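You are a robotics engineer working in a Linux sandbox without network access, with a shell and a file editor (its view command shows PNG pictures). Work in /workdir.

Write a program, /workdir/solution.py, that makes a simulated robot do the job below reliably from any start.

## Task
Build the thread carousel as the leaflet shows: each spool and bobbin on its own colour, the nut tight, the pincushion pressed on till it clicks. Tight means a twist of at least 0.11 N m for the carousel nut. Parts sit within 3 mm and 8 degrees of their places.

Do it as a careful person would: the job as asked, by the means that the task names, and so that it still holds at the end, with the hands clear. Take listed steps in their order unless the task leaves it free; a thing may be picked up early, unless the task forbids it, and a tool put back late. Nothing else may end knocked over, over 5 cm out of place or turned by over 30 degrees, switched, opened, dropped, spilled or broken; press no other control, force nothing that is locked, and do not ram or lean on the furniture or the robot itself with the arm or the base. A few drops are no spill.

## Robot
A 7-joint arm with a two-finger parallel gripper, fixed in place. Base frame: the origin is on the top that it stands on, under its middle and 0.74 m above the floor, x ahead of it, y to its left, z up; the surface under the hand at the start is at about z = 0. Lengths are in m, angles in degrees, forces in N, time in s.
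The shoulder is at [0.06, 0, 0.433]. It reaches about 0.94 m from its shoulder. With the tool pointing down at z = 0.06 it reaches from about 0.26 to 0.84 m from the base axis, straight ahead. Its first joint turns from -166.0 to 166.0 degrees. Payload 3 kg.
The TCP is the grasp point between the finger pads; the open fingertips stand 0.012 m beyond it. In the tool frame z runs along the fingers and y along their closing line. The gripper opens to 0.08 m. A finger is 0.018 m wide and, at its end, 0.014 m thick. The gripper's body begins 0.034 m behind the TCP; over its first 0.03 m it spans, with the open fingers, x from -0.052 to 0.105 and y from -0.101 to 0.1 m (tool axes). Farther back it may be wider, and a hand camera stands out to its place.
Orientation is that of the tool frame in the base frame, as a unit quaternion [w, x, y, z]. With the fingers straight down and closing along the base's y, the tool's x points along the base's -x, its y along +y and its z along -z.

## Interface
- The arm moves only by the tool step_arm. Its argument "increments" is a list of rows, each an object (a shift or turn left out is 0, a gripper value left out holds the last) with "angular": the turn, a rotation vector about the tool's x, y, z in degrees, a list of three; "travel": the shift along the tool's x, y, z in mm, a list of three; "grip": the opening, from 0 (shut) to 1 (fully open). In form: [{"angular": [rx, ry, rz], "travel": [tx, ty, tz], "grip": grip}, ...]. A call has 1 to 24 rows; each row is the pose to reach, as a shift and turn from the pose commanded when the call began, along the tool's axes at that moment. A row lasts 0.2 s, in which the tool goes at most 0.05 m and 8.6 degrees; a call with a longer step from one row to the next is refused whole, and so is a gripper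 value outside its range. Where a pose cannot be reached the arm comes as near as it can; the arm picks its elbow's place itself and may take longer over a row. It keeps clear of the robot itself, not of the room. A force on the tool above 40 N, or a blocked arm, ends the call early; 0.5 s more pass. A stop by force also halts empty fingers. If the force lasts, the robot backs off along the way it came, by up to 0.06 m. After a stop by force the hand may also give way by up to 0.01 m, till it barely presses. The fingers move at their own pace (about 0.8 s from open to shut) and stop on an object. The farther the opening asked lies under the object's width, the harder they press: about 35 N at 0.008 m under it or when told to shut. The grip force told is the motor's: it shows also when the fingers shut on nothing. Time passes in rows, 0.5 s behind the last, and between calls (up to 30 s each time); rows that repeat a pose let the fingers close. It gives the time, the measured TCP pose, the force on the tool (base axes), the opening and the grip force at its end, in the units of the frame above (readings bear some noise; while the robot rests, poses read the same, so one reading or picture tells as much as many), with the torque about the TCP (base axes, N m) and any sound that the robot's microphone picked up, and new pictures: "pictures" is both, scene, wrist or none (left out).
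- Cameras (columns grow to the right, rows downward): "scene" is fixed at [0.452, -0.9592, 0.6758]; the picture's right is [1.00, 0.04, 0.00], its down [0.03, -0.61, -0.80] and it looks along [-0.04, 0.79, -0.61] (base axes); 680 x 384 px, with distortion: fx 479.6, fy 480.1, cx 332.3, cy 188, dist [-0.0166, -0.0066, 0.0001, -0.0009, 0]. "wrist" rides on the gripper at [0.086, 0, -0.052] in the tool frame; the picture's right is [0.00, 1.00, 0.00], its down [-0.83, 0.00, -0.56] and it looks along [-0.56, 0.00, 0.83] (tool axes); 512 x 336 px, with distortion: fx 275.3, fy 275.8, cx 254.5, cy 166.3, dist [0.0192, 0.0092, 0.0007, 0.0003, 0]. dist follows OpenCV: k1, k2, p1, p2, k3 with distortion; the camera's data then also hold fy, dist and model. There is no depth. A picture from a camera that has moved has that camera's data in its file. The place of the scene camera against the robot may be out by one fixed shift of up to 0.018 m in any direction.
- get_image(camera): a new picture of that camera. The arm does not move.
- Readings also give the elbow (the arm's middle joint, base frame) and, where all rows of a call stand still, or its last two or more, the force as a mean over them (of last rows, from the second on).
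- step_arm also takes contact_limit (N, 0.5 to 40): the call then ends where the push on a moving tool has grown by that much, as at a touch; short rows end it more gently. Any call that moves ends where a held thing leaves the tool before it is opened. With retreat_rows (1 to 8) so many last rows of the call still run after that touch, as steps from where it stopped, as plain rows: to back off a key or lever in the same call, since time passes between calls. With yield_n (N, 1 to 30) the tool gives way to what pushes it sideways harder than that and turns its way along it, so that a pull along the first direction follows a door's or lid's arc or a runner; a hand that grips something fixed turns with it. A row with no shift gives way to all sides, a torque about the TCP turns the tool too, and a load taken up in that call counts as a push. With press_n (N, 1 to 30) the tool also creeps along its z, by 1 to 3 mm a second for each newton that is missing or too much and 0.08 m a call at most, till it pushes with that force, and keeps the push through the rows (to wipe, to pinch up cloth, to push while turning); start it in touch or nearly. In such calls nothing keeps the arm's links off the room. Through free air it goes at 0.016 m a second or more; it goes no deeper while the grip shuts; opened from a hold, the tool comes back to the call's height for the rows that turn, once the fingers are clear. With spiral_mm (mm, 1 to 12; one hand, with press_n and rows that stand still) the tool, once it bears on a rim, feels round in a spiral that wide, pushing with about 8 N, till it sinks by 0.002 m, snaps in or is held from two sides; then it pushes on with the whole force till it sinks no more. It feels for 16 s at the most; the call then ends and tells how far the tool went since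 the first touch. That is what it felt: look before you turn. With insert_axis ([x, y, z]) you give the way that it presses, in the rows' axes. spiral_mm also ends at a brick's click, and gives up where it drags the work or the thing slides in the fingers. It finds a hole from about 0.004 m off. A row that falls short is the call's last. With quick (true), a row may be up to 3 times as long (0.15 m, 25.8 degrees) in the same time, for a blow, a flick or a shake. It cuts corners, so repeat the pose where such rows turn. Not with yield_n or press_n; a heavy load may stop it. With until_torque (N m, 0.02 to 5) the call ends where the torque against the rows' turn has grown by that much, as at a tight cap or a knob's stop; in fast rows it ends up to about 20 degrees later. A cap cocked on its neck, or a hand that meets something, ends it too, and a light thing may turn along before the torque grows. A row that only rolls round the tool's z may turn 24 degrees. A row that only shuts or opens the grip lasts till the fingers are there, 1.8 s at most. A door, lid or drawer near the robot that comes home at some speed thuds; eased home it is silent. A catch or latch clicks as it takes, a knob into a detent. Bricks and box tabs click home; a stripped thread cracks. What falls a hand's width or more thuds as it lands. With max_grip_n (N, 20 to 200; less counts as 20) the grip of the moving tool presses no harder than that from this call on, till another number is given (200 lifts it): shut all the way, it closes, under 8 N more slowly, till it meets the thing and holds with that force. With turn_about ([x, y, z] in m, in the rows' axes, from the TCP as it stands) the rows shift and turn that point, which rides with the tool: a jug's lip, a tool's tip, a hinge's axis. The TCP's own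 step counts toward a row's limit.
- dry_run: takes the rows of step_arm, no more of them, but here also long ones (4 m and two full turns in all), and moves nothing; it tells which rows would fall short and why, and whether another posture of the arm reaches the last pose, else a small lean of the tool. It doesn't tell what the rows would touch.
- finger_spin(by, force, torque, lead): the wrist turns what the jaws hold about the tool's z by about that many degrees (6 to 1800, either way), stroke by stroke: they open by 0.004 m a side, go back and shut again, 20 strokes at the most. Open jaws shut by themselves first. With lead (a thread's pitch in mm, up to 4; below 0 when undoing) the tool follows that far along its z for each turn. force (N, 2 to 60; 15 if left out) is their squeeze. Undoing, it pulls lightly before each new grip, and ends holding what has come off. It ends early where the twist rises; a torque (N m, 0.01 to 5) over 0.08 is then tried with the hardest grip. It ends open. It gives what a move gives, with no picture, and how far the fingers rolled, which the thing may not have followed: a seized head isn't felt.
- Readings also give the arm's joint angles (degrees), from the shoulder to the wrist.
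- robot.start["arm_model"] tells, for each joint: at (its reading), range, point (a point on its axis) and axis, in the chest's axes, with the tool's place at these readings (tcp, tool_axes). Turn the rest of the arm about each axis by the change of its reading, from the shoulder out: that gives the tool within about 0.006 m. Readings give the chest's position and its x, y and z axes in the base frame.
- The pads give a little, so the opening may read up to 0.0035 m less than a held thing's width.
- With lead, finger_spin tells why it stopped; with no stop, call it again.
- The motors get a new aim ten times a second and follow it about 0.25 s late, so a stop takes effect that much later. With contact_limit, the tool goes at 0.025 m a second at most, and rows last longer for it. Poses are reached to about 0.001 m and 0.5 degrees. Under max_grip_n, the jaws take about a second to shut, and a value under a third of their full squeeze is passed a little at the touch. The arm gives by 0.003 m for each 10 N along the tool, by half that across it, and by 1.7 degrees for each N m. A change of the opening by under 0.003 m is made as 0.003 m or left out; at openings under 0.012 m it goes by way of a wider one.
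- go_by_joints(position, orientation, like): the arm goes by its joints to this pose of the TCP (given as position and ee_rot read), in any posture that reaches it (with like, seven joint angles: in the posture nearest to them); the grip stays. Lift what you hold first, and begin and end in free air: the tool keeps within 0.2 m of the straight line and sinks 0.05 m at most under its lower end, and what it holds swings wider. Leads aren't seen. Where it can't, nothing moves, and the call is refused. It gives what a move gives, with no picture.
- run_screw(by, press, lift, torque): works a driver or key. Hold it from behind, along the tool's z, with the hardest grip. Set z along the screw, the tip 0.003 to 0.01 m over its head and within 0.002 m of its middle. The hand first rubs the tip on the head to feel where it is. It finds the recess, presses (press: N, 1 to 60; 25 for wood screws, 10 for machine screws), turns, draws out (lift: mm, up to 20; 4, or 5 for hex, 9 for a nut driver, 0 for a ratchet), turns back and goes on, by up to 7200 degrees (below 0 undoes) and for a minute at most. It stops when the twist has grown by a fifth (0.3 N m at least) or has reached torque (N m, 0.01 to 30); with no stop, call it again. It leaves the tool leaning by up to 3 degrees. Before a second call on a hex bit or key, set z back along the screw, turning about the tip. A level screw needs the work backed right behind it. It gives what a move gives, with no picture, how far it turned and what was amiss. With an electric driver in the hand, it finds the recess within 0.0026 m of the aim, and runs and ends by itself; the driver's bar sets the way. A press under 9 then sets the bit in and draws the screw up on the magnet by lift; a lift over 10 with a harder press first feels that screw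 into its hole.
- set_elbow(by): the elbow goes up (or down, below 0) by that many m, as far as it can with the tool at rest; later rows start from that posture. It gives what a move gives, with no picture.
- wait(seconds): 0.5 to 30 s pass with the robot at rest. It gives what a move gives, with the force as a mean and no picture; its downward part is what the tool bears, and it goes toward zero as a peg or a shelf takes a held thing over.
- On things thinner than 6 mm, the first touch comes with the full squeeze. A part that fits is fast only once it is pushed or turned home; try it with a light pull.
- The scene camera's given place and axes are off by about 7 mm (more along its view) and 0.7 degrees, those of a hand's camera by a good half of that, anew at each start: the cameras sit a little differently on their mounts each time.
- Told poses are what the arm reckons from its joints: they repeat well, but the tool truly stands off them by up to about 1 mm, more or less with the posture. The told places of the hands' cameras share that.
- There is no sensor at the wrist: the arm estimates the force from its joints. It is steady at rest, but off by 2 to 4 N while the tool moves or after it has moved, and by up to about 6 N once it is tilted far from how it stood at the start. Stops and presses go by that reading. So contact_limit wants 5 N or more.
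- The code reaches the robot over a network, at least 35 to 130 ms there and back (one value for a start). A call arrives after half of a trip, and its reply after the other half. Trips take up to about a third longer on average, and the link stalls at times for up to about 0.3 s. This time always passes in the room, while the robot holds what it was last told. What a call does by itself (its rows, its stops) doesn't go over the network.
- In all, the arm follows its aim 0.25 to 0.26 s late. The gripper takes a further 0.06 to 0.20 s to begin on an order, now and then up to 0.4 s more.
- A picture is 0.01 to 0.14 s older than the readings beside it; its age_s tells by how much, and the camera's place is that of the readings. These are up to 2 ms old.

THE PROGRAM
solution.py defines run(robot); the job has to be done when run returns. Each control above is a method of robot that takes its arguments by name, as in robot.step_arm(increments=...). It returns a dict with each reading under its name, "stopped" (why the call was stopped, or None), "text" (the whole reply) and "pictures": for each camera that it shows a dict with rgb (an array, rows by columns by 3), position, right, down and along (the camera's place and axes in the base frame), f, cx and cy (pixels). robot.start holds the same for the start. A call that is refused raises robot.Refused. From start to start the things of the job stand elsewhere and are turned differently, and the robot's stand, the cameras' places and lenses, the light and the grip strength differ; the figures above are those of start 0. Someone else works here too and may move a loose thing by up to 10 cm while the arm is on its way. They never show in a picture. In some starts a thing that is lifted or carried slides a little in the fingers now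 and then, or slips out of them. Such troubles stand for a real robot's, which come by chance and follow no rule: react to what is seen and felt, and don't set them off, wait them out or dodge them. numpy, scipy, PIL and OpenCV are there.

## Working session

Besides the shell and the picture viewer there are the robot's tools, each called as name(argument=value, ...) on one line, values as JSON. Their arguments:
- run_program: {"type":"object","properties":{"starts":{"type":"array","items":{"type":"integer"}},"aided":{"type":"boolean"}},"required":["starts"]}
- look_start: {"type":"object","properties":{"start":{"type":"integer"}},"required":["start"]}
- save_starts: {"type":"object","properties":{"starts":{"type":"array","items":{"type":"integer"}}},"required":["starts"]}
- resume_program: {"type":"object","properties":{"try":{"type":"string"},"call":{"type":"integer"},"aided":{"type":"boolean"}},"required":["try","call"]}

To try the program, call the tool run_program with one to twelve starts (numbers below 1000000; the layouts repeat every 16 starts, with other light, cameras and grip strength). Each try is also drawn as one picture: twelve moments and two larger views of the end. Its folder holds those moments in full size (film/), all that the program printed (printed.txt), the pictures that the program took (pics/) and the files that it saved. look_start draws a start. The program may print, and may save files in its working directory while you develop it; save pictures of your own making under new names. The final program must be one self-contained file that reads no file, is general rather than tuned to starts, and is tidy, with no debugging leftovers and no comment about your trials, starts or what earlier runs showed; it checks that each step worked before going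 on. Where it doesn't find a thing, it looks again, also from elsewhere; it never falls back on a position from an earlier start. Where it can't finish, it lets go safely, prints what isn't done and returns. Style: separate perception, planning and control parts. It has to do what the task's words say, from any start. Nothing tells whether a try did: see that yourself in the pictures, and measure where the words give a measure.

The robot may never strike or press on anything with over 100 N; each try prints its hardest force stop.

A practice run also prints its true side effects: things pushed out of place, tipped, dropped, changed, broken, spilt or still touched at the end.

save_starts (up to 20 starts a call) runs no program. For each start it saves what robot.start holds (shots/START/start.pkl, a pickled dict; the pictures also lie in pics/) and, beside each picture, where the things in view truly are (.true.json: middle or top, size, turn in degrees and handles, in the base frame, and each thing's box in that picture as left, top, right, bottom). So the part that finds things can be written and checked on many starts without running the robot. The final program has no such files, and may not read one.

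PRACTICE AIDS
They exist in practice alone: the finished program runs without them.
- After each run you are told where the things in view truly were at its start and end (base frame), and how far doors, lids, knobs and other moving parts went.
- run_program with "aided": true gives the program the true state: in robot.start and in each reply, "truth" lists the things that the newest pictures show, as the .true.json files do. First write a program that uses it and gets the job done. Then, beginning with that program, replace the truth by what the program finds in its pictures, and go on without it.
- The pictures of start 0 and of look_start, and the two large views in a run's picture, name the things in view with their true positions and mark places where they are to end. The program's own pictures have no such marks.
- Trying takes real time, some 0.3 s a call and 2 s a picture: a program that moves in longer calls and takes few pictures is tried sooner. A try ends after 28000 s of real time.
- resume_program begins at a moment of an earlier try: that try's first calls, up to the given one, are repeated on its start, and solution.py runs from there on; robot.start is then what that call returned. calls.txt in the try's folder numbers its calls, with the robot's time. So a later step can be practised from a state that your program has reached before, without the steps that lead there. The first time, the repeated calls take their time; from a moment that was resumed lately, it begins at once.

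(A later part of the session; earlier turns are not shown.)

```bash
cd /workdir && cat src/70_cell.py
```

```text
# =============================================================================
# Looking and getting about
# =============================================================================

class Workcell:
    """Ties the arm, the cameras and the planner to one picture of the world."""

    def __init__(self, robot):
        self.start = robot.start
        self.arm = Arm(robot)
        self.kinematics = Kinematics(robot.start)
        self.world = World()
        self.router = Router(self.kinematics, self.world)
        self.wrist, self.scene = Camera(), Camera()
        self.held = None
        self.unknown_height = 0.29
        self.sweep_sides = cycle((0, 60, -60))

    def obstacles(self):
        """Till the leaflet and the parts are found, a slab of air over the board counts as taken."""
        solids = self.world.obstacles()
        if self.unknown_height:
            solids.add_box(self.world.mat, np.array([-0.45, 0.45, -0.25, 0.42, 0, self.unknown_height]), 0)
        return solids

    def cells(self):
        return hand_cells(self.arm.opening, self.held)

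    def travel(self, pose, posture):
        """Goes by the joints through free air, and in straight lines out of and into tight places."""
        cells, solids, here = self.cells(), self.obstacles(), self.arm.told
        out, first = self.router.way_out(here, self.arm.posture, cells, solids)
        over, last = self.router.way_out(pose, posture, cells, solids)
        route = self.router.route(first, last, cells, solids)
        if route is None:
            raise NoWay("no free way for the arm")
        if out is not here:
            self.expect(self.arm.move(out))
        stops = []
        for start, goal in zip([first] + route, route):
            stops += self.router.hops(start, goal)
        for stop in stops[:-1]:
            self.hop(self.router.tool_poses(stop)[0], stop)
        self.hop(over, last)
        if over is not pose:
            self.expect(self.arm.move(pose, 0.012))

    def hop(self, pose, posture, splits=2):
        """One move by the joints or, where the robot refuses that, its two halves."""
        try:
            arrived = self.arm.go_by_joints(pose, posture)
        except NoWay:
            if not splits:
                raise
            middle = (self.arm.posture + posture) / 2
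            self.hop(self.router.tool_poses(middle)[0], middle, splits - 1)
            self.hop(pose, posture, splits - 1)
        else:
            self.expect(arrived)

    def expect(self, arrived):
        """Tells apart why a move through free air has ended early."""
        if not arrived:
            stopped = self.arm.reading["stopped"]
            self.check_grip()
            raise Bump(f"the arm was stopped: {stopped}") if stopped else NoWay("the arm fell short")

    def check_grip(self):
        """Notices a part that has left the fingers, and expects it on the ground under the hand."""
        hold = self.held
        if hold is None:
            return
        self.arm.rest(3)
        if self.arm.opening < hold.width - 0.004:
            pose = self.arm.pose @ hold.pose
            pose.p[2] = self.world.ground(pose.p) + hold.shape.extent(pose.axis[2])
            self.world.parts[hold.name], self.held = pose, None
            raise Trouble(f"the {hold.name} slipped out of the fingers")

    def park(self):
        """Leaves the hand well clear of the work."""
        if self.world.mat is not None:
            self.look_at(self.world.mat.p, 0.45)

    def last_view(self):
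        return View(self.arm.reading["pictures"]["wrist"], self.wrist, self.arm.pose, self.arm.opening)

    def look(self):
        self.arm.rest(pictures="wrist")
        return self.last_view()

    def viewpoints(self, target, distance, yaw, pitch, unlike):
        """Free poses of the hand that show the target, with their postures, the best first.

        A held part is kept upright, and the target is seen past it in a corner of the picture.
        """
        ray, pitch = ([0.69, 0.35, 1], self.held.pitch) if self.held else ([0, -0.08, 1], pitch)
        aim = CAMERA.world(distance * unit(ray))
        yaws, pitches = np.array([(y, p) for y in range(0, 360, 15) for p in (-30, -15, 0, 15, 30, 45)]).T
        poses = [Pose(target - R @ aim, R) for R in map(tool_axes, yaws, pitches)]
        postures, costs = self.kinematics.solve(poses)
        sides = unit([(pose @ CAMERA).p - target for pose in poses])
        costs += ((pitches - pitch) / 30) ** 2 + 0.075 * np.abs(postures - self.arm.posture).sum(1)
        if yaw is not None:
            costs += (wrap(yaws - yaw) / 40) ** 2
        for view in unlike:
            apart = np.degrees(np.arccos(np.clip(sides @ unit(view.pose.p - target), -1, 1)))
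            costs += 4 * np.maximum(1 - apart / 35, 0)
        solids, cells, screens = self.obstacles(), self.cells(), self.world.obstacles()
        for k in np.argsort(costs)[:min(40, (costs < 9).sum())]:
            sight = target + np.outer(np.linspace(0.07, distance, 15), sides[k])
            if (self.router.gaps(postures[k:k + 1], cells, solids)[0] > 0.012
                    and screens.point_gaps(sight).min() > 0):
                yield poses[k], postures[k]

    def look_at(self, target, distance, yaw=None, pitch=15.0, unlike=()):
        """Takes a picture of the target from a free place, from another side than the views unlike."""
        for farther in (0.0, 0.05, 0.11, 0.2):
            for pose, posture in self.viewpoints(np.asarray(target), distance + farther, yaw, pitch, unlike):
                try:
                    self.travel(pose, posture)
                except NoWay:
                    continue
                view = self.look()
                if self.held:
                    view.fill(view.open, (view.tool @ self.held.pose).world(1.05 * self.held.shape.points), 0)
                return view
        raise NoWay("no place to look from")

    def look_round(self):
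        """Turns the hand on the spot. Returns the views."""
        views = []
        for angle in (50, -100, 50):
            self.expect(self.arm.move(self.arm.told @ Pose(np.zeros(3), turn(UP, angle))))
            views.append(self.look())
        return views

    def look_on(self):
        """The fixed camera's first view, less the hand and the forearm, which are as pale as the table."""
        view = View(self.start["pictures"]["scene"], self.scene)
        for box in HAND:
            view.fill(view.open, self.arm.pose.world(corners(box)), 0)
        for *centre, radius in self.kinematics.links(self.arm.posture[None])[0]:
            view.fill(view.open, centre + corners(0.7 * radius * np.array([-1, 1] * 3)), 0)
        return [view]

    def glimpse_mat(self):
        """The mat's rough pose from the fixed camera or else from the hand's, and the views that show it."""
        for look in (self.look_on, self.look_round):
            views = look()
            self.scene.white = self.wrist.white = white_by_table(views)
            mat = locate_mat(views, Pose(np.array([0.3, 0, 0])), 0.6, np.arange(-90, 90, 3), 0.01)
            if mat:
                faces_robot = mat.local(np.zeros(3))[1] < 0
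                return mat @ Pose(np.zeros(3), turn(UP, 0 if faces_robot else 180)), views
        raise Trouble("the mat is not in sight")

    def rise_clear(self):
        """Goes straight up over all that may stand on the board, then away from the wall behind it."""
        here, mat = self.arm.told, self.world.mat
        rise, retreat = 0.34 - here.p[2], mat.local(here.p)[1] - 0.22
        for far, direction in ((rise, UP), (retreat, -mat.R[:, 1])):
            if far > 0:
                self.arm.move(self.arm.told.moved(far * direction))

    def find_board(self):
        """The mat and the leaflet: first roughly, then closely from above."""
        mat, views = self.glimpse_mat()
        self.world.mat, self.world.leaflet = mat, locate_leaflet(views, mat)
        self.rise_clear()
        views = []
        for side in (0, 60, -60):
            aim = self.world.mat
            yaw = heading(aim.R[:, 1]) + side
            views += [self.look_at(aim.world([x, 0.02, 0]), 0.48, yaw, 15) for x in (-0.15, 0.15)]
            self.wrist.white = white_by_mat(views, aim)
            if self.place_board(views, 0.2) and norm(self.world.mat.p - aim.p) < 0.08:
                self.unknown_height = 0.19
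                return views
        raise Trouble("the hand's camera does not see the mat")

    def place_board(self, views, span):
        """Measures the mat and the leaflet near where they are thought. Returns whether the mat is there."""
        mat = locate_mat(views, self.world.mat, span, np.arange(-12, 12.1, 1), 0.005)
        mat = mat and locate_mat(views, mat, 0.01, np.arange(-0.9, 1, 0.3), 0.002)
        if mat:
            self.world.mat, self.world.leaflet = mat, locate_leaflet(views, mat)
        return mat is not None

    def calibrate(self, tier, views):
        """Finds how the camera sits on the hand by seeing the large tier from several sides."""
        shape = SHAPES["large tier"]
        outward = heading(tier.p)
        for yaw, pitch in ((-80, 0), (-70, 30), (0, -15), (0, 30), (70, 30), (80, 0)):
            views = views + [self.look_at(tier.p - 0.02 * UP, 0.27, outward + yaw, pitch)]
            tier = fit(shape, tier, views, spreads=(8, 6, 5, 4, 3, 2), calibrate=True)
        self.world.parts["large tier"] = fit(shape, tier, views, calibrate=True)
        return views

    def sweep(self):
        """Two pictures of each third of the board, from another side than the last time."""
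        views, yaw = [], heading(self.world.mat.R[:, 1]) + next(self.sweep_sides)
        for x in (0.25, 0.0, -0.25):
            target = self.world.mat.world([x, 0, 0])
            views.append(self.look_at(target, 0.33, yaw, 15))
            views.append(self.look_at(target, 0.33, None, 15, unlike=views[-1:]))
        return views
```

```bash
cd /workdir && cat src/00_head.py src/45_world.py
```

```text
"""Builds the thread carousel shown on the leaflet.

Perception fits solid models of the parts to the wrist camera's pictures.
Planning chooses grasps and hand poses that the arm reaches and that keep
clear of everything seen. Control moves the arm and feels for contact. The
job at the end of the file takes the leaflet's steps in order and checks each.

Lengths are in metres and angles in degrees unless a name says otherwise.
"""
from contextlib import suppress
from copy import copy
from dataclasses import dataclass, field, replace
from functools import lru_cache
from itertools import cycle, product

import cv2
import numpy as np
from scipy.linalg import block_diag
from scipy.sparse.csgraph import dijkstra
from scipy.spatial.transform import Rotation

MM = 0.001
UP = np.array([0.0, 0.0, 1.0])


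# =============================================================================
# Geometry
# =============================================================================

def unit(v):
    v = np.asarray(v, float)
    return v / (np.linalg.norm(v, axis=-1, keepdims=True) + 1e-12)


def norm(v):
    return float(np.linalg.norm(v))


def cross(a, b):
    return a[..., [1, 2, 0]] * b[..., [2, 0, 1]] - a[..., [2, 0, 1]] * b[..., [1, 2, 0]]


def wrap(angle):
    return (angle + 180.0) % 360.0 - 180.0


def heading(v):
    return float(np.degrees(np.arctan2(v[1], v[0])))


def level(angle):
    """The horizontal unit vector with this heading."""
    return np.array([np.cos(np.radians(angle)), np.sin(np.radians(angle)), 0.0])


def angle_between(a, b):
    return float(np.degrees(np.arccos(np.clip(unit(a) @ unit(b), -1.0, 1.0))))


def rotation(vector):
    """The matrix of a rotation vector in radians."""
    return cv2.Rodrigues(np.asarray(vector, float))[0]


def rotation_vector(matrix):
    return Rotation.from_matrix(matrix).as_rotvec()


def turn(axis, angle):
    return rotation(unit(axis) * np.radians(angle))


def swing(a, b):
    """The smallest rotation that takes direction a to direction b."""
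    axis = np.cross(a, b)
    if norm(axis) < 1e-9:
        axis = np.cross(a, [0.6, 0.8, 0.0] if abs(a[2]) > 0.5 else UP)
    return turn(axis, angle_between(a, b))


@dataclass
class Pose:
    """A frame: its origin p and its axes, the columns of R."""
    p: np.ndarray
    R: np.ndarray = field(default_factory=lambda: np.eye(3))

    def __matmul__(self, other):
        return Pose(self.p + self.R @ other.p, self.R @ other.R)

    @property
    def axis(self):
        return self.R[:, 2]

    def inverse(self):
        return Pose(-self.R.T @ self.p, self.R.T)

    def world(self, points):
        """Takes points out of this frame; local takes them into it."""
        return np.asarray(points) @ self.R.T + self.p

    def local(self, points):
        return (np.asarray(points) - self.p) @ self.R

    def moved(self, shift):
        return Pose(self.p + shift, self.R)

    def toward(self, other, share):
        """The pose that lies this share of the way to the other."""
        way = rotation_vector(self.R.T @ other.R)
        return Pose(self.p + share * (other.p - self.p), self.R @ rotation(share * way))


def as_arrays(poses):
    return np.array([pose.p for pose in poses]), np.array([pose.R for pose in poses])


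def tool_axes(yaw, pitch=0.0, roll=0.0):
    """Fingers down, the camera looking along yaw; a positive pitch lifts the camera's side."""
    return (turn(UP, yaw) @ np.diag([-1.0, 1.0, -1.0])
            @ turn([0, 1, 0], pitch) @ turn([1, 0, 0], roll))


# =============================================================================
# Planning: room for the hand
# =============================================================================

class World:
    """What is believed to stand where: the mat, the leaflet and the pose of each part."""

    def __init__(self):
        self.mat = None
        self.leaflet = None
        self.parts = {}
        self.built = []

    def ground(self, points):
        """The height of what a thing would lie on: the table, the mat, the rack or the carousel."""
        x, y, _ = np.moveaxis(self.mat.local(points), -1, 0)
        heights = [box[5] * ((box[0] <= x) & (x <= box[1]) & (box[2] <= y) & (y <= box[3]))
                   for box in (RACK, MAT)]
        for name in set(DECKS) & set(self.built):
            middle, shape = self.parts[name].p, SHAPES[name]
            over = np.linalg.norm((points - middle)[..., :2], axis=-1) < shape.radius
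            heights.append(over * (middle[2] - shape.height / 2 + DECKS[name]))
        return np.max(heights, axis=0)

    def seat(self, name):
        """Where the part belongs on the carousel, and how far the post or peg rises above that."""
        carrier, half = CARRIERS[name], SHAPES[name].height / 2
        shape, pose = SHAPES[carrier], self.parts[carrier]
        if carrier != "foot":
            return pose @ Pose(shape.pegs[name.split()[0]] + half * UP), shape.peg_length
        rise = SHAPES["nut"].height - KNOB_TOP if name == "pincushion" else shape.height - STACK[name]
        middle = pose.world((STACK[name] + half - shape.height / 2) * UP)
        return Pose(middle, swing(UP, pose.axis) @ turn(UP, self.front())), rise

    def front(self):
        """The heading that both tiers turn their red pegs to, as in the leaflet's view from above."""
        if "large tier" in self.built:
            return heading(self.parts["large tier"].R[:, 0])
        return heading(-self.mat.R[:, 1])

    def put(self, name, pose):
        """Records a part's pose; whatever is built onto it goes along."""
        if name in self.built:
            change = pose @ self.parts[name].inverse()
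            for rider in self.riders(name):
                self.parts[rider] = change @ self.parts[rider]
        self.parts[name] = pose

    def put_with_carousel(self, name, pose):
        """Records the pose of a part on the post, shifting the whole carousel so that it stays centred."""
        foot = self.parts["foot"]
        self.put("foot", foot.moved((pose.p - foot.p) * [1, 1, 0]))
        self.put(name, pose)

    def topmost(self):
        """The highest tier on the carousel, or else the foot."""
        return [name for name in self.built if name == "foot" or SHAPES[name].pegs][-1]

    def riders(self, name):
        return [n for n in self.built if n != name and name in (CARRIERS[n], "foot")]

    def loose(self):
        return [name for name in self.parts if name not in self.built]

    def is_on_carousel(self, name):
        return bool(self.without(name).ground(self.parts[name].p) > RACK[5])

    def lift_off(self, name):
        """How far a part that stands round its post or peg has to rise to come free of it."""
        if CARRIERS[name] not in self.built or name == "foot":
            return 0.0
        seat, rise = self.seat(name)
        x, y, z = seat.local(self.parts[name].p)
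        return max(rise - z, 0.0) if np.hypot(x, y) < 0.006 else 0.0

    def without(self, *names):
        world = copy(self)
        world.parts = {n: pose for n, pose in self.parts.items() if n not in names}
        world.built = [n for n in self.built if n not in names]
        return world

    def ahead(self, name):
        """The world as it will be when this part's turn has come."""
        world = self.without()
        for earlier in ORDER[1:ORDER.index(name)]:
            if earlier not in world.built:
                world.parts[earlier] = world.seat(earlier)[0]
                world.built.append(earlier)
        return world

    def others(self, *names):
        return [(SHAPES[n], pose) for n, pose in self.parts.items() if n not in names]

    def screens(self, *names):
        """Everything that may hide the named parts."""
        return self.others(*names) + [(MAT, self.mat), (RACK, self.mat), (LEAFLET, self.leaflet)]

    def floor(self):
        """The table and the mat, which the fingers may come very close to."""
        solids = Solids()
        solids.add_box(Pose(np.zeros(3)), np.array([-3, 3, -3, 3, -1, 0]), 0)
        solids.add_box(self.mat, MAT, 0)
        return solids

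    def things(self, *without):
        """All that stands on the floor, but for the named parts."""
        solids = Solids()
        for box in [RACK, *RACK_PINS]:
            solids.add_box(self.mat, box, 0)
        solids.add_box(self.mat, WALL, 20 * MM)
        solids.add_box(self.leaflet, LEAFLET, 6 * MM)
        for box in ROBOT_BODY:
            solids.add_box(Pose(np.zeros(3)), box, 2 * MM, robot=True)
        for shape, pose in self.others(*without):
            solids.add_part(shape, pose, 0.5 * MM)
        return solids

    def obstacles(self, *without):
        solids = self.things(*without)
        solids.rows += self.floor().rows
        return solids


class Solids:
    """Boxes and drums, each with the berth that it is to be given."""

    OVERLAP = -0.004

    def __init__(self):
        self.rows = []
        self.table = None

    def add_box(self, pose, box, berth, robot=False):
        low, high = box[::2], box[1::2]
        self.rows.append((pose.world((low + high) / 2), pose.R, (high - low) / 2, False, berth, robot))

    def add_part(self, shape, pose, berth):
        for x, y, radius, low, high in shape.outer:
            half = np.array([radius, 1.0, (high - low) / 2])
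            self.rows.append((pose.world([x, y, (low + high) / 2]), pose.R, half, True, berth, False))

    def distance(self, points, index):
        """From points (n, k, 3) to the solids index (n): the gaps (n, k) beyond the berth."""
        if self.table is None:
            self.table = [np.array(column) for column in zip(*self.rows)]
        centre, R, half, is_drum, berth, _ = (column[index] for column in self.table)
        q = np.abs((points - centre[:, None]) @ R)
        q[is_drum, :, 0] = np.hypot(q[is_drum, :, 0], q[is_drum, :, 1])
        q -= half[:, None]
        outside = np.maximum(q, 0)
        return (np.sqrt(np.einsum("nki,nki->nk", outside, outside))
                + np.minimum(q.max(2), 0) - berth[:, None])

    def point_gaps(self, points):
        index = np.arange(len(self.rows))
        return self.distance(np.tile(points, (len(index), 1, 1)), index).min(0)

    def link_gap(self, balls):
        """The least gap for each posture, given as balls (postures, k, 4)."""
        index = np.array([i for i, row in enumerate(self.rows) if not row[5]])
        flat = balls.reshape(-1, 4)
        gaps = self.distance(np.tile(flat[:, :3], (len(index), 1, 1)), index) - flat[:, 3]
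        return gaps.min(0).reshape(balls.shape[:2]).min(1)

    def gap(self, cells, poses, enough=0.012):
        """The least gap between a moving body and the solids for each pose, from OVERLAP to enough."""
        p, R = as_arrays(poses)
        index = np.arange(len(self.rows))
        near = self.distance(np.tile(p, (len(index), 1, 1)), index) < cells.reach + enough
        solid, pose = np.nonzero(near)
        centres = p[:, None] + cells.centres @ R.transpose(0, 2, 1)
        rough = self.distance(centres[pose], solid) - cells.radii - cells.berths
        pair, cell = np.nonzero(rough < enough)
        least = np.full(len(poses), enough)
        np.minimum.at(least, pose[pair], rough[pair, cell] + 2 * cells.radii[cell])
        worth = rough[pair, cell] < least[pose[pair]]
        worth &= least[pose[pair]] > self.OVERLAP
        solid, pose, cell = solid[pair[worth]], pose[pair[worth]], cell[worth]
        if len(cell):
            points = p[pose][:, None] + cells.points[cell] @ R[pose].transpose(0, 2, 1)
            np.minimum.at(least, pose, self.distance(points, solid).min(1) - cells.berths[cell])
        return np.maximum(least, self.OVERLAP)


class Cells:
    """A moving body as small bunches of points, each bunch with a berth of its own."""

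    LATTICE = np.array([[x, y, z] for x in range(4) for y in range(4) for z in range(4)
                        if {x, y, z} & {0, 3}]) / 3

    def __init__(self, bunches):
        self.points = np.array([points for points, _ in bunches])
        self.berths = np.array([berth for _, berth in bunches])
        self.centres = self.points.mean(1)
        self.radii = np.linalg.norm(self.points - self.centres[:, None], axis=2).max(1)
        self.reach = (np.linalg.norm(self.centres, axis=1) + self.radii + self.berths).max()

    @classmethod
    def of_box(cls, box, size, berth, pose=Pose(np.zeros(3))):
        span = box[1::2] - box[::2]
        count = np.ceil(span / size).astype(int)
        return [(pose.world(box[::2] + (np.array(cell) + cls.LATTICE) * span / count), berth)
                for cell in np.ndindex(*count)]

    @classmethod
    def of_part(cls, shape, pose):
        points = []
        for x, y, radius, low, high in shape.outer:
            rings = [(radius, z) for z in np.linspace(low, high, int((high - low) / 0.006) + 2)]
            rings += [(r, z) for r in np.arange(0.003, radius, 0.006) for z in (low, high)]
            points += [circle((x, y), r, z, int(r / 0.0008) + 6) for r, z in rings]
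        bunches, pending = [], [pose.world(np.vstack(points))]
        while pending:
            group = pending.pop()
            if len(group) <= len(cls.LATTICE):
                bunches.append((np.resize(group, cls.LATTICE.shape), 0.0))
            else:
                pending += np.array_split(group[group[:, np.ptp(group, axis=0).argmax()].argsort()], 2)
        return bunches


@lru_cache(maxsize=64)
def hand_bunches(opening, berth):
    bunches = Cells.of_box(CAMERA_CASE, 0.02, berth, CAMERA)
    for k, box in enumerate(HAND):
        bunches += Cells.of_box(box, 0.021 if k < 3 else 0.028, berth)
    for box in finger_boxes(opening):
        bunches += Cells.of_box(box, 0.0145, 1 * MM)
    return bunches


def hand_cells(opening, hold=None, berth=HAND_BERTH):
    """The hand with its fingers this far apart, and the part that it holds, with room for that to slide."""
    bunches = hand_bunches(round(opening, 4), berth)
    for fall in (0.0, 0.015) if hold else ():
        bunches = bunches + Cells.of_part(hold.shape, hold.pose.moved(-fall * hold.up))
    return Cells(bunches)


def line(start, end, step=0.008, degrees=6.0):
    """Poses along the straight way from start to end, without the start."""
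    spin = np.degrees(norm(rotation_vector(start.R.T @ end.R)))
    count = max(1, int(np.ceil(max(norm(end.p - start.p) / step, spin / degrees))))
    return [start.toward(end, (k + 1) / count) for k in range(count)]


class Router:
    """Finds ways through free air, as postures that the joints pass through in straight lines."""

    BERTH = 0.015

    def __init__(self, kinematics, world):
        self.kinematics, self.world = kinematics, world

    def tool_poses(self, postures):
        _, _, at, frames = self.kinematics.forward(postures)
        return [Pose(p, R) for p, R in zip(at, frames)]

    def gaps(self, postures, cells, solids):
        return np.minimum(solids.gap(cells, self.tool_poses(postures), self.BERTH),
                          solids.link_gap(self.kinematics.links(postures)))

    def is_clear(self, a, b, cells, solids, berth):
        """Near its ends a way may be as tight as the ends themselves."""
        count = int(np.abs(b - a) @ [0.7, 0.7, 0.4, 0.5, 0.25, 0.25, 0.12] / 0.025) + 3
        gaps = self.gaps(np.linspace(a, b, count), cells, solids)
        k = np.arange(count)
        asked = np.minimum(gaps[0] + 0.003 * k, gaps[-1] + 0.003 * k[::-1]) - 0.001
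        return bool((gaps >= np.minimum(asked, berth - 1e-6)).all())

    def way_out(self, pose, posture, cells, solids):
        """The nearest pose with room all round that a straight move reaches, and its posture."""
        for direction in (UP, unit(UP - pose.axis), -pose.axis):
            poses = [pose.moved(far * direction) for far in np.arange(0, 0.18, 0.01)]
            gaps = solids.gap(cells, poses, self.BERTH)
            free = np.argmax(gaps > self.BERTH - 1e-6)
            if free and gaps[:free].min() > min(gaps[0], 0.003) - 0.001:
                path = self.kinematics.follow(posture, line(pose, poses[free], 0.03))
                if path is not None:
                    return poses[free], path[-1]
        return pose, posture

    def raised(self, posture):
        """Postures above this one, with the hand drawn toward the middle of its reach."""
        pose = self.tool_poses(posture)[0]
        bearing, radius = level(heading(pose.p)), norm(pose.p[:2])
        found = []
        for lift, pull in ((0.05, 0), (0.11, 0), (0.18, 0), (0.06, 0.3), (0.14, 0.5), (0.24, 0.7)):
            goal = pose.moved(lift * UP + pull * (0.5 - radius) * bearing)
            path = self.kinematics.follow(posture, line(pose, goal, 0.06))
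            if path is not None:
                found.append(path[-1])
        return found

    def route(self, start, goal, cells, solids):
        """The postures to pass after start, the last being goal; None if no way is found."""
        return (self.search(start, goal, cells, solids, self.BERTH)
                or self.search(start, goal, cells, solids, self.BERTH / 2))

    def search(self, start, goal, cells, solids, berth):
        """The shortest route with this berth by way of raised postures, testing only the legs it needs."""
        if self.is_clear(start, goal, cells, solids, berth):
            return [goal]
        nodes = [start, goal, *self.raised(start), *self.raised(goal)]
        for share in (0.0, 0.5, 1.0):
            between = start + share * (goal - start)
            nodes.append(np.array([between[0], -0.1, 0, 2.2, 0, 0.9, between[6]]))
        nodes = [q for q, gap in zip(nodes, self.gaps(np.array(nodes), cells, solids))
                 if gap > berth - 1e-6 or q is start or q is goal]
        length = np.array([[0.3 + norm((a - b) * [1, 1, 1, 1, 0.5, 0.5, 0.2]) for a in nodes]
                           for b in nodes])
        tested = set()
        while True:
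            cost, before = dijkstra(np.where(np.isinf(length), 0, length), indices=0,
                                    return_predecessors=True)
            if np.isinf(cost[1]):
                return None
            order = [1]
            while order[0] != 0:
                order.insert(0, before[order[0]])
            for i, j in zip(order[:-1], order[1:]):
                if (i, j) not in tested and not self.is_clear(nodes[i], nodes[j], cells, solids, berth):
                    length[i, j] = length[j, i] = np.inf
                    break
                tested.add((i, j))
            else:
                return [nodes[i] for i in order[1:]]

    def hops(self, start, goal):
        """Splits a move till the tool stays near the straight line in each piece."""
        at = np.array([t.p for t in self.tool_poses(np.linspace(start, goal, 7))])
        if np.linalg.norm(at - np.linspace(at[0], at[-1], 7), axis=1).max() < 0.045:
            return [goal]
        middle = (start + goal) / 2
        return self.hops(start, middle) + self.hops(middle, goal)
```

```bash
cd /workdir && cat src/50_grasp.py
```

```text
# =============================================================================
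# Planning: grasps, seats and places to set things down
# =============================================================================

YAWS = np.array([turn(UP, angle) for angle in range(0, 360, 10)])


@dataclass
class Grip:
    """How a kind of part is held, in mm and degrees."""
    width: float          # between the pads
    inset: float          # from the pads' edges to the point of the axis that they pinch
    heights: tuple        # of that point above the underside, the best first
    pitches: tuple        # the range of the hand's pitch in which the part can be put on
    rights_itself: float  # the tilt from which it falls back onto its underside


GRIPS = {
    "foot": Grip(9.8, 9, (127,), (-30, 45), 3),
    "ring": Grip(29.8, 3, (5, 6.2), (-55, 90), 45),
    "large tier": Grip(25, 7, (51, 55), (-30, 45), 6),
    "small tier": Grip(25, 7, (28, 31), (-30, 45), 10),
    "spool": Grip(28, 7, (22, 30, 36), (-55, 90), 12),
    "bobbin": Grip(20.6, 4, (7, 9, 5), (-55, 90), 38),
    "dish": Grip(56, 4, (7, 9), (-55, 70), 40),
    "nut": Grip(30, 6, (13, 16, 10), (-2, 2), 20),
    "pincushion": Grip(50, 9, (24.5,), (-12, 12), 15),
}


def grip_of(name):
    return GRIPS.get(name) or GRIPS[name.split()[-1]]


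@dataclass
class Manner:
    """The grasps that a search takes in, in degrees."""
    pitches: tuple = (0, -10, 10, -20, 20, -28, 28, -36, 36, 45, 55, 65)
    rolls: tuple = (0,)
    yaw_step: int = 10
    skews: tuple = (0, 6)                        # the range by which the pads may meet the part askew
    plays: tuple = ((0.013, 0), (0.007, 0.6))    # between the open fingers and the part, with their costs
    berth: float = HAND_BERTH


NEAT = Manner()
ROUGH = Manner(rolls=(0, -9, 9, -18, 18), skews=(6, 32), plays=NEAT.plays + ((0.021, 0.9),))
FINE = Manner(pitches=tuple(range(-40, 66, 4)), rolls=(0, -5, 5), yaw_step=5, skews=(0, 8), berth=1 * MM)


@dataclass
class Hold:
    """A part between the fingers: its pose, and the way up when it was taken, in the tool frame."""
    name: str
    pose: Pose
    up: np.ndarray = None

    @classmethod
    def squared(cls, name, pose):
        """Closing fingers centre the part and turn its axis along their closing line or across it."""
        axis = pose.axis * ([0, 1, 0] if abs(pose.axis[1]) > 0.7 else [1, 0, 1])
        R = swing(pose.axis, axis) @ pose.R
        if SHAPES[name].reversible and axis @ [0.25, 0, -1] < 0:
            R = R * [1, -1, -1]
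        return cls(name, Pose(pose.p * [1, 0, 1], R))

    @property
    def shape(self):
        return SHAPES[self.name]

    @property
    def by_ends(self):
        return bool(abs(self.pose.axis[1]) > 0.7)

    @property
    def width(self):
        return self.shape.height if self.by_ends else grip_of(self.name).width * MM

    @property
    def girth(self):
        """What the open fingers have to pass."""
        return self.width if self.by_ends or self.shape.radius > 0.03 else 2 * self.shape.radius

    @property
    def pitch(self):
        """The hand's pitch when it holds the part upright."""
        return float(np.degrees(np.arctan2(self.pose.axis[0], -self.pose.axis[2])))

    @property
    def kind(self):
        """Equal for holds that differ too little to matter."""
        twist = round(heading(self.pose.R[1]) / 3) if self.shape.pegs else 0
        return self.by_ends, round(self.pitch / 3), twist, *np.rint(self.pose.p / (0.7 * MM))


@dataclass
class Station:
    """A short straight errand: the tool goes from entry to pose, opens or shuts, and comes back."""
    pose: Pose
    back: np.ndarray
    hold: Hold
    opening: float
    cost: float
    posture: np.ndarray = None

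    @property
    def entry(self):
        return self.pose.moved(self.back)


def pad_spots(grip, pitches, tilted):
    """Yields the points of the pads that may pinch a part, in the tool frame, with their costs.

    A pinch lies toward the corner that is lowest at one of the hand's pitches. A flat part may also be
    taken near the pads' sides, and a tilted one by their very ends.
    """
    sides = {-1: 0.8, 1: 0.8} if grip.inset < 5 else {}
    sides.update({round(np.clip(pitch / 25, -1, 1), 1): 0.0 for pitch in pitches})
    insets = {2.8: 1.2, grip.inset: 0.0} if tilted and grip.inset > 3 else {grip.inset: 0.0}
    for side, inset in product(sides, insets):
        yield np.array([(inset - 9) * side, 0, 12 - inset]) * MM, sides[side] + insets[inset]


def pinches(name, part, manner):
    """Yields (tool pose, hold, cost) for pinching the part as it lies."""
    shape, grip = SHAPES[name], grip_of(name)
    yaws = np.array([turn(UP, heading(part.axis) + angle) for angle in range(0, 360, manner.yaw_step)])
    for pitch, roll in product(manner.pitches, manner.rolls):
        for R in yaws @ tool_axes(0, pitch, roll):
            lean = np.degrees(np.arcsin(min(abs(part.axis @ R[:, 1]), 1)))
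            skew = min(lean, 90 - lean) if shape.radius < 0.02 else lean
            if not manner.skews[0] <= skew + abs(roll) / 2 < manner.skews[1]:
                continue
            held = Hold.squared(name, Pose(np.zeros(3), R.T @ part.R))
            heights = [shape.height / 2 / MM] if held.by_ends else grip.heights
            for pinch, cost in pad_spots(grip, (pitch, held.pitch), abs(part.axis[2]) < 0.95):
                cost += (skew / 12) ** 2 + (roll / 15) ** 2
                for rank, height in enumerate(heights):
                    at = pinch + (shape.height / 2 - height * MM) * held.pose.axis
                    yield Pose(part.p - R @ at, R), Hold(name, Pose(at, held.pose.R)), cost + 0.3 * rank


class Planner:
    """Chooses how to take a part and how to put it on its seat or on a free spot."""

    ROOMY = 0.008
    HOVER = 0.025
    BATCH = 150
    BLOCKS = np.vstack([corners(box) for box in HAND] + [CAMERA.world(corners(CAMERA_CASE))])
    SIGHT = np.outer(np.linspace(0.4, 1, 7), CAMERA.p)

    def __init__(self, kinematics):
        self.kinematics = kinematics
        self.refused = []
        self.site = None

    def rated(self, errands, touchable, things, berth):
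        """The errands within reach and clear, their costs grown by the arm's strain and by tight places."""
        postures, strains = self.kinematics.solve([e.entry for e in errands] + [e.pose for e in errands])
        costs = strains.reshape(2, -1).max(0) + [e.cost for e in errands]
        sights = np.vstack([e.pose.world(self.SIGHT) for e in errands])
        costs += 1.5 * (things.point_gaps(sights).reshape(len(errands), -1).min(1) < 0.006)
        room, found = np.full(len(errands), self.ROOMY), []
        for opening in {e.opening for e in errands}:
            cells = hand_cells(opening, berth=berth)
            live = np.nonzero((costs < 30) & [e.opening == opening for e in errands])[0]
            for solids, share in ((touchable, 0), (things, 0), (things, 1), (things, 0.35), (things, 0.7)):
                if len(live):
                    poses = [errands[k].pose.moved(share * errands[k].back) for k in live]
                    gaps = solids.gap(cells, poses, self.ROOMY if solids is things else 0.001)
                    if solids is things:
                        room[live] = np.minimum(room[live], gaps)
                    live = live[gaps > 0]
            costs[live] += 2 * (1 - room[live] / self.ROOMY) ** 2
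            found += [replace(errands[k], posture=postures[k], cost=costs[k]) for k in live]
        return found

    def feasible(self, world, name, errands, berth=HAND_BERTH):
        """Yields the errands that can be done, the cheapest about first."""
        errands = [e for e in errands if e.pose.world(self.BLOCKS)[:, 2].min() > 0.002 and not any(
            norm(e.pose.p - t.p) < 0.01 and norm(e.pose.R - t.R) < 0.35 for t in self.refused)]
        errands.sort(key=lambda errand: errand.cost)
        touchable, things, solids = world.floor(), world.things(name), world.obstacles(name)
        if name in world.parts:
            touchable.add_part(SHAPES[name], world.parts[name], 0.0)
        ready = []
        while errands:
            ready += self.rated(errands[:self.BATCH], touchable, things, berth)
            ready.sort(key=lambda station: station.cost)
            errands = errands[self.BATCH:]
            while ready and (not errands or ready[0].cost < errands[0].cost + 0.3):
                station = ready.pop(0)
                path = self.kinematics.follow(station.posture, line(station.entry, station.pose, 0.03))
                if path is not None and solids.link_gap(self.kinematics.links(path)).min() > 0:
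                    yield station

    def picks(self, world, name, price, manner=NEAT):
        """Yields ways of taking the part. price gives the cost of a hold, or None if it is of no use."""
        part, threaded, prices, errands = world.parts[name], world.lift_off(name), {}, []
        for tool, hold, cost in pinches(name, part, manner):
            if hold.kind not in prices:
                prices[hold.kind] = price(hold)
            if prices[hold.kind] is None:
                continue
            cost += prices[hold.kind]
            rise = unit(UP - tool.R[2, 1] * tool.R[:, 1])
            top = (part.p - tool.p) @ rise + hold.shape.extent(rise @ part.axis)
            backs = [((0.025 + max(0.012, top + 0.006, threaded - 0.01)) * rise, 0)]
            if 0.5 < -rise @ tool.axis < 0.9 and not threaded:
                backs.append((-0.06 * tool.axis, 1))
            for (back, slanted), (play, tight) in product(backs, manner.plays):
                opening = min(hold.girth + play, FULL_OPENING)
                errands.append(Station(tool, back, hold, opening, cost + slanted + tight))
        return self.feasible(world, name, errands, manner.berth)

    def seating(self, world, hold):
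        """The best way of bringing the held part down its post or peg as far as the hand can go, or None."""
        seat, rise = world.seat(hold.name)
        opening = max(hold.width, min(hold.girth, hold.width + 0.002)) + 0.007
        turns = YAWS[:1] if hold.shape.pegs else YAWS
        tools = [seat @ Pose(np.zeros(3), R) @ hold.pose.inverse() for R in turns]
        drops = np.arange(0, max(rise - 0.005, 0.001), 0.002)
        least = 0.0
        if CARRIERS[hold.name] == "foot":
            post = Solids()
            post.add_part(SHAPES["foot"], world.parts["foot"], 0.5 * MM)
            gaps = post.gap(hand_cells(opening), [tools[0].moved(d * seat.axis) for d in drops], 0.002)
            if gaps[-1] < 0.001:
                return None
            least = drops[np.nonzero(np.append(0, gaps) < 0.001)[0][-1]]
        drops = [drop for drop in (least, least + 0.002, least + 0.005) if drop <= drops[-1] + 1e-6]
        errands = [Station(tool.moved(drop * seat.axis), (rise + self.HOVER - drop) * seat.axis,
                           hold, opening, 250 * (drop - least)) for drop, tool in product(drops, tools)]
        return next(self.feasible(world.without(hold.name), hold.name, errands), None)

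    def transfer(self, world, name, limit=6.0):
        """The best way of taking the part so that it can go straight onto its seat, or None."""
        low, high = grip_of(name).pitches
        best, seatings = None, {}
        for pick in self.picks(world, name, lambda hold: abs(hold.pitch) / 45
                               if not hold.by_ends and low - 1 < hold.pitch < high + 1 else None):
            if pick.cost >= limit - 0.3:
                break
            if pick.hold.kind not in seatings:
                seatings[pick.hold.kind] = self.seating(world, pick.hold)
            seating = seatings[pick.hold.kind]
            if seating and pick.cost + seating.cost < limit:
                best, limit = pick, pick.cost + seating.cost
        return best

    def landings(self, hold):
        """Ways of leaning the hand to set the part down, as (cost, pitch, TCP height), the best first."""
        rights_itself = grip_of(hold.name).rights_itself
        pitches = np.append(np.arange(-28, 76, 4), np.clip(hold.pitch, -28, 72))
        ups = np.column_stack([np.sin(np.radians(pitches)), 0 * pitches, -np.cos(np.radians(pitches))])
        fingers = np.vstack([corners(box) for box in finger_boxes(hold.width + 0.008)])
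        touches, *hand = (berth - (points @ ups.T).min(0) for points, berth in (
            (hold.pose.world(hold.shape.points[::4]), 0), (fingers, 1.2 * MM), (self.BLOCKS, 3.5 * MM)))
        falls = np.maximum(np.max(hand, axis=0) - touches, 0)
        tilts = np.degrees(np.arccos(np.clip(ups @ hold.pose.axis, -1, 1)))
        if hold.shape.reversible:
            tilts = np.minimum(tilts, 180 - tilts)
        costs = np.where(tilts <= rights_itself, 1.5 * tilts / rights_itself, np.inf)
        if hold.shape.radius < 0.03:
            off_level = np.abs(tilts - 90) / 14
            costs = np.where(off_level < 1, 6 + off_level + np.abs(pitches) / 30, costs)
        if hold.name in FASTENED:
            costs = np.where(np.isinf(costs), 2 + tilts / 16 + np.abs(pitches) / 90, costs)
        costs = costs + 300 * falls + np.maximum(pitches - 45, 0) / 60
        return [(costs[k], pitches[k], touches[k] + falls[k]) for k in np.argsort(costs)
                if costs[k] < np.inf and falls[k] < 0.006]

    def removal(self, world, name, manners=(NEAT, ROUGH)):
        """The best way of taking the part so that it can be set down elsewhere, or None."""
        def price(hold):
            return min((cost + abs(hold.pitch) / 90 for cost, _, _ in self.landings(hold)[:1]), default=None)

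        best = None
        for manner in manners:
            pick = next(self.picks(world, name, price, manner), None)
            if pick and (best is None or pick.cost < best.cost):
                best = pick
            if best and best.cost < 5:
                break
        return best

    def can_take(self, world, name, limit=3.5):
        pick = next(self.picks(world, name, lambda hold: 0.0), None)
        return pick is not None and pick.cost < limit

    def blocker(self, world, name):
        """A loose neighbour that has to make way before the part can be taken, or None."""
        near = sorted((norm(world.parts[n].p - world.parts[name].p) - SHAPES[n].radius, n)
                      for n in world.loose() if n != name)
        names = [n for distance, n in near if distance < 0.13][:4]
        for count in range(1, len(names) + 1):
            if self.removal(world.without(*names[:count]), name):
                return names[count - 1]
        return None

    def mat_points(self, world, edge):
        x, y = np.meshgrid(*(np.arange(MAT[k] + edge, MAT[k + 1] - edge, 0.01) for k in (0, 2)))
        return world.mat.world(np.column_stack([x.ravel(), y.ravel(), np.full(x.size, MAT[5])]))

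    def choose_site(self, world):
        """Settles where on the mat the foot is to stand. Returns the parts that lie in the way there."""
        radius = SHAPES["foot"].radius
        points = self.mat_points(world, radius)
        names = [name for name in world.parts if name != "foot"]
        gaps = np.array([np.linalg.norm((points - world.parts[name].p)[:, :2], axis=1) - radius
                         - max(SHAPES[name].radius, SHAPES[name].height / 2) for name in names])
        efforts = np.array([10 if SHAPES[name].pegs else 1 for name in names])
        costs = (efforts @ (gaps < 0.012) + ((np.hypot(*points.T[:2]) - 0.5) / 0.12) ** 2
                 + (np.maximum(world.mat.local(points)[:, 1], 0) / 0.03) ** 2
                 + 100 * (world.things(*world.parts).point_gaps(points + 0.008 * UP) < radius + 0.008))
        self.site = points[costs.argmin()]
        return [name for name, gap in zip(names, gaps[:, costs.argmin()]) if gap < 0.012]

    def spots(self, world, name):
        """Free level places on the mat, clear of the carousel to be, with their costs, the best first."""
        if name == "foot":
            return [(self.site, 0.0)]
        shape, things = SHAPES[name], world.things(name)
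        points = self.mat_points(world, shape.radius + (0.004 if shape.radius > 0.03 else 0.015))
        room = np.min([things.point_gaps(points + z * UP) for z in (0.005, 0.03)], axis=0) - shape.radius
        site = world.parts["foot"].p if "foot" in world.built else self.site
        costs = ((np.maximum(0.05 - room, 0) / 0.025) ** 2 + ((np.hypot(*points.T[:2]) - 0.54) / 0.15) ** 2
                 + (np.maximum(0.19 - np.linalg.norm((points - site)[:, :2], axis=1), 0) / 0.03) ** 2
                 + (np.maximum(world.mat.local(points)[:, 1] - 0.05, 0) / 0.06) ** 2)
        chosen = []
        for k in np.argsort(costs):
            if len(chosen) < 10 and room[k] > 0.006 and all(norm(points[k] - p) > 0.035 for p, _ in chosen):
                chosen.append((points[k], costs[k]))
        return chosen

    def set_downs(self, world, hold):
        """Ways of setting the held part down where it can be taken again, the best first."""
        world, found = world.without(hold.name), []
        back = (0.025 + min(hold.shape.height, 0.03)) * UP
        landings = self.landings(hold)
        for spot, spot_cost in self.spots(world, hold.name):
            if found and spot_cost + landings[0][0] > min(station.cost for station in found):
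                break
            errands = [Station(Pose(spot + height * UP - R @ hold.pose.p * [1, 1, 0], R), back, hold,
                               hold.girth + 0.008, cost + spot_cost)
                       for cost, pitch, height in landings[:4] for R in YAWS @ tool_axes(0, pitch)]
            station = next(self.feasible(world, hold.name, errands), None)
            if station and "foot" in world.built:
                later = world.ahead(hold.name)
                later.parts[hold.name] = Pose(spot + hold.shape.height / 2 * UP)
                station.cost += 0 if self.can_take(later, hold.name) else 8
            found += filter(None, [station])
        return sorted(found, key=lambda station: station.cost)
```

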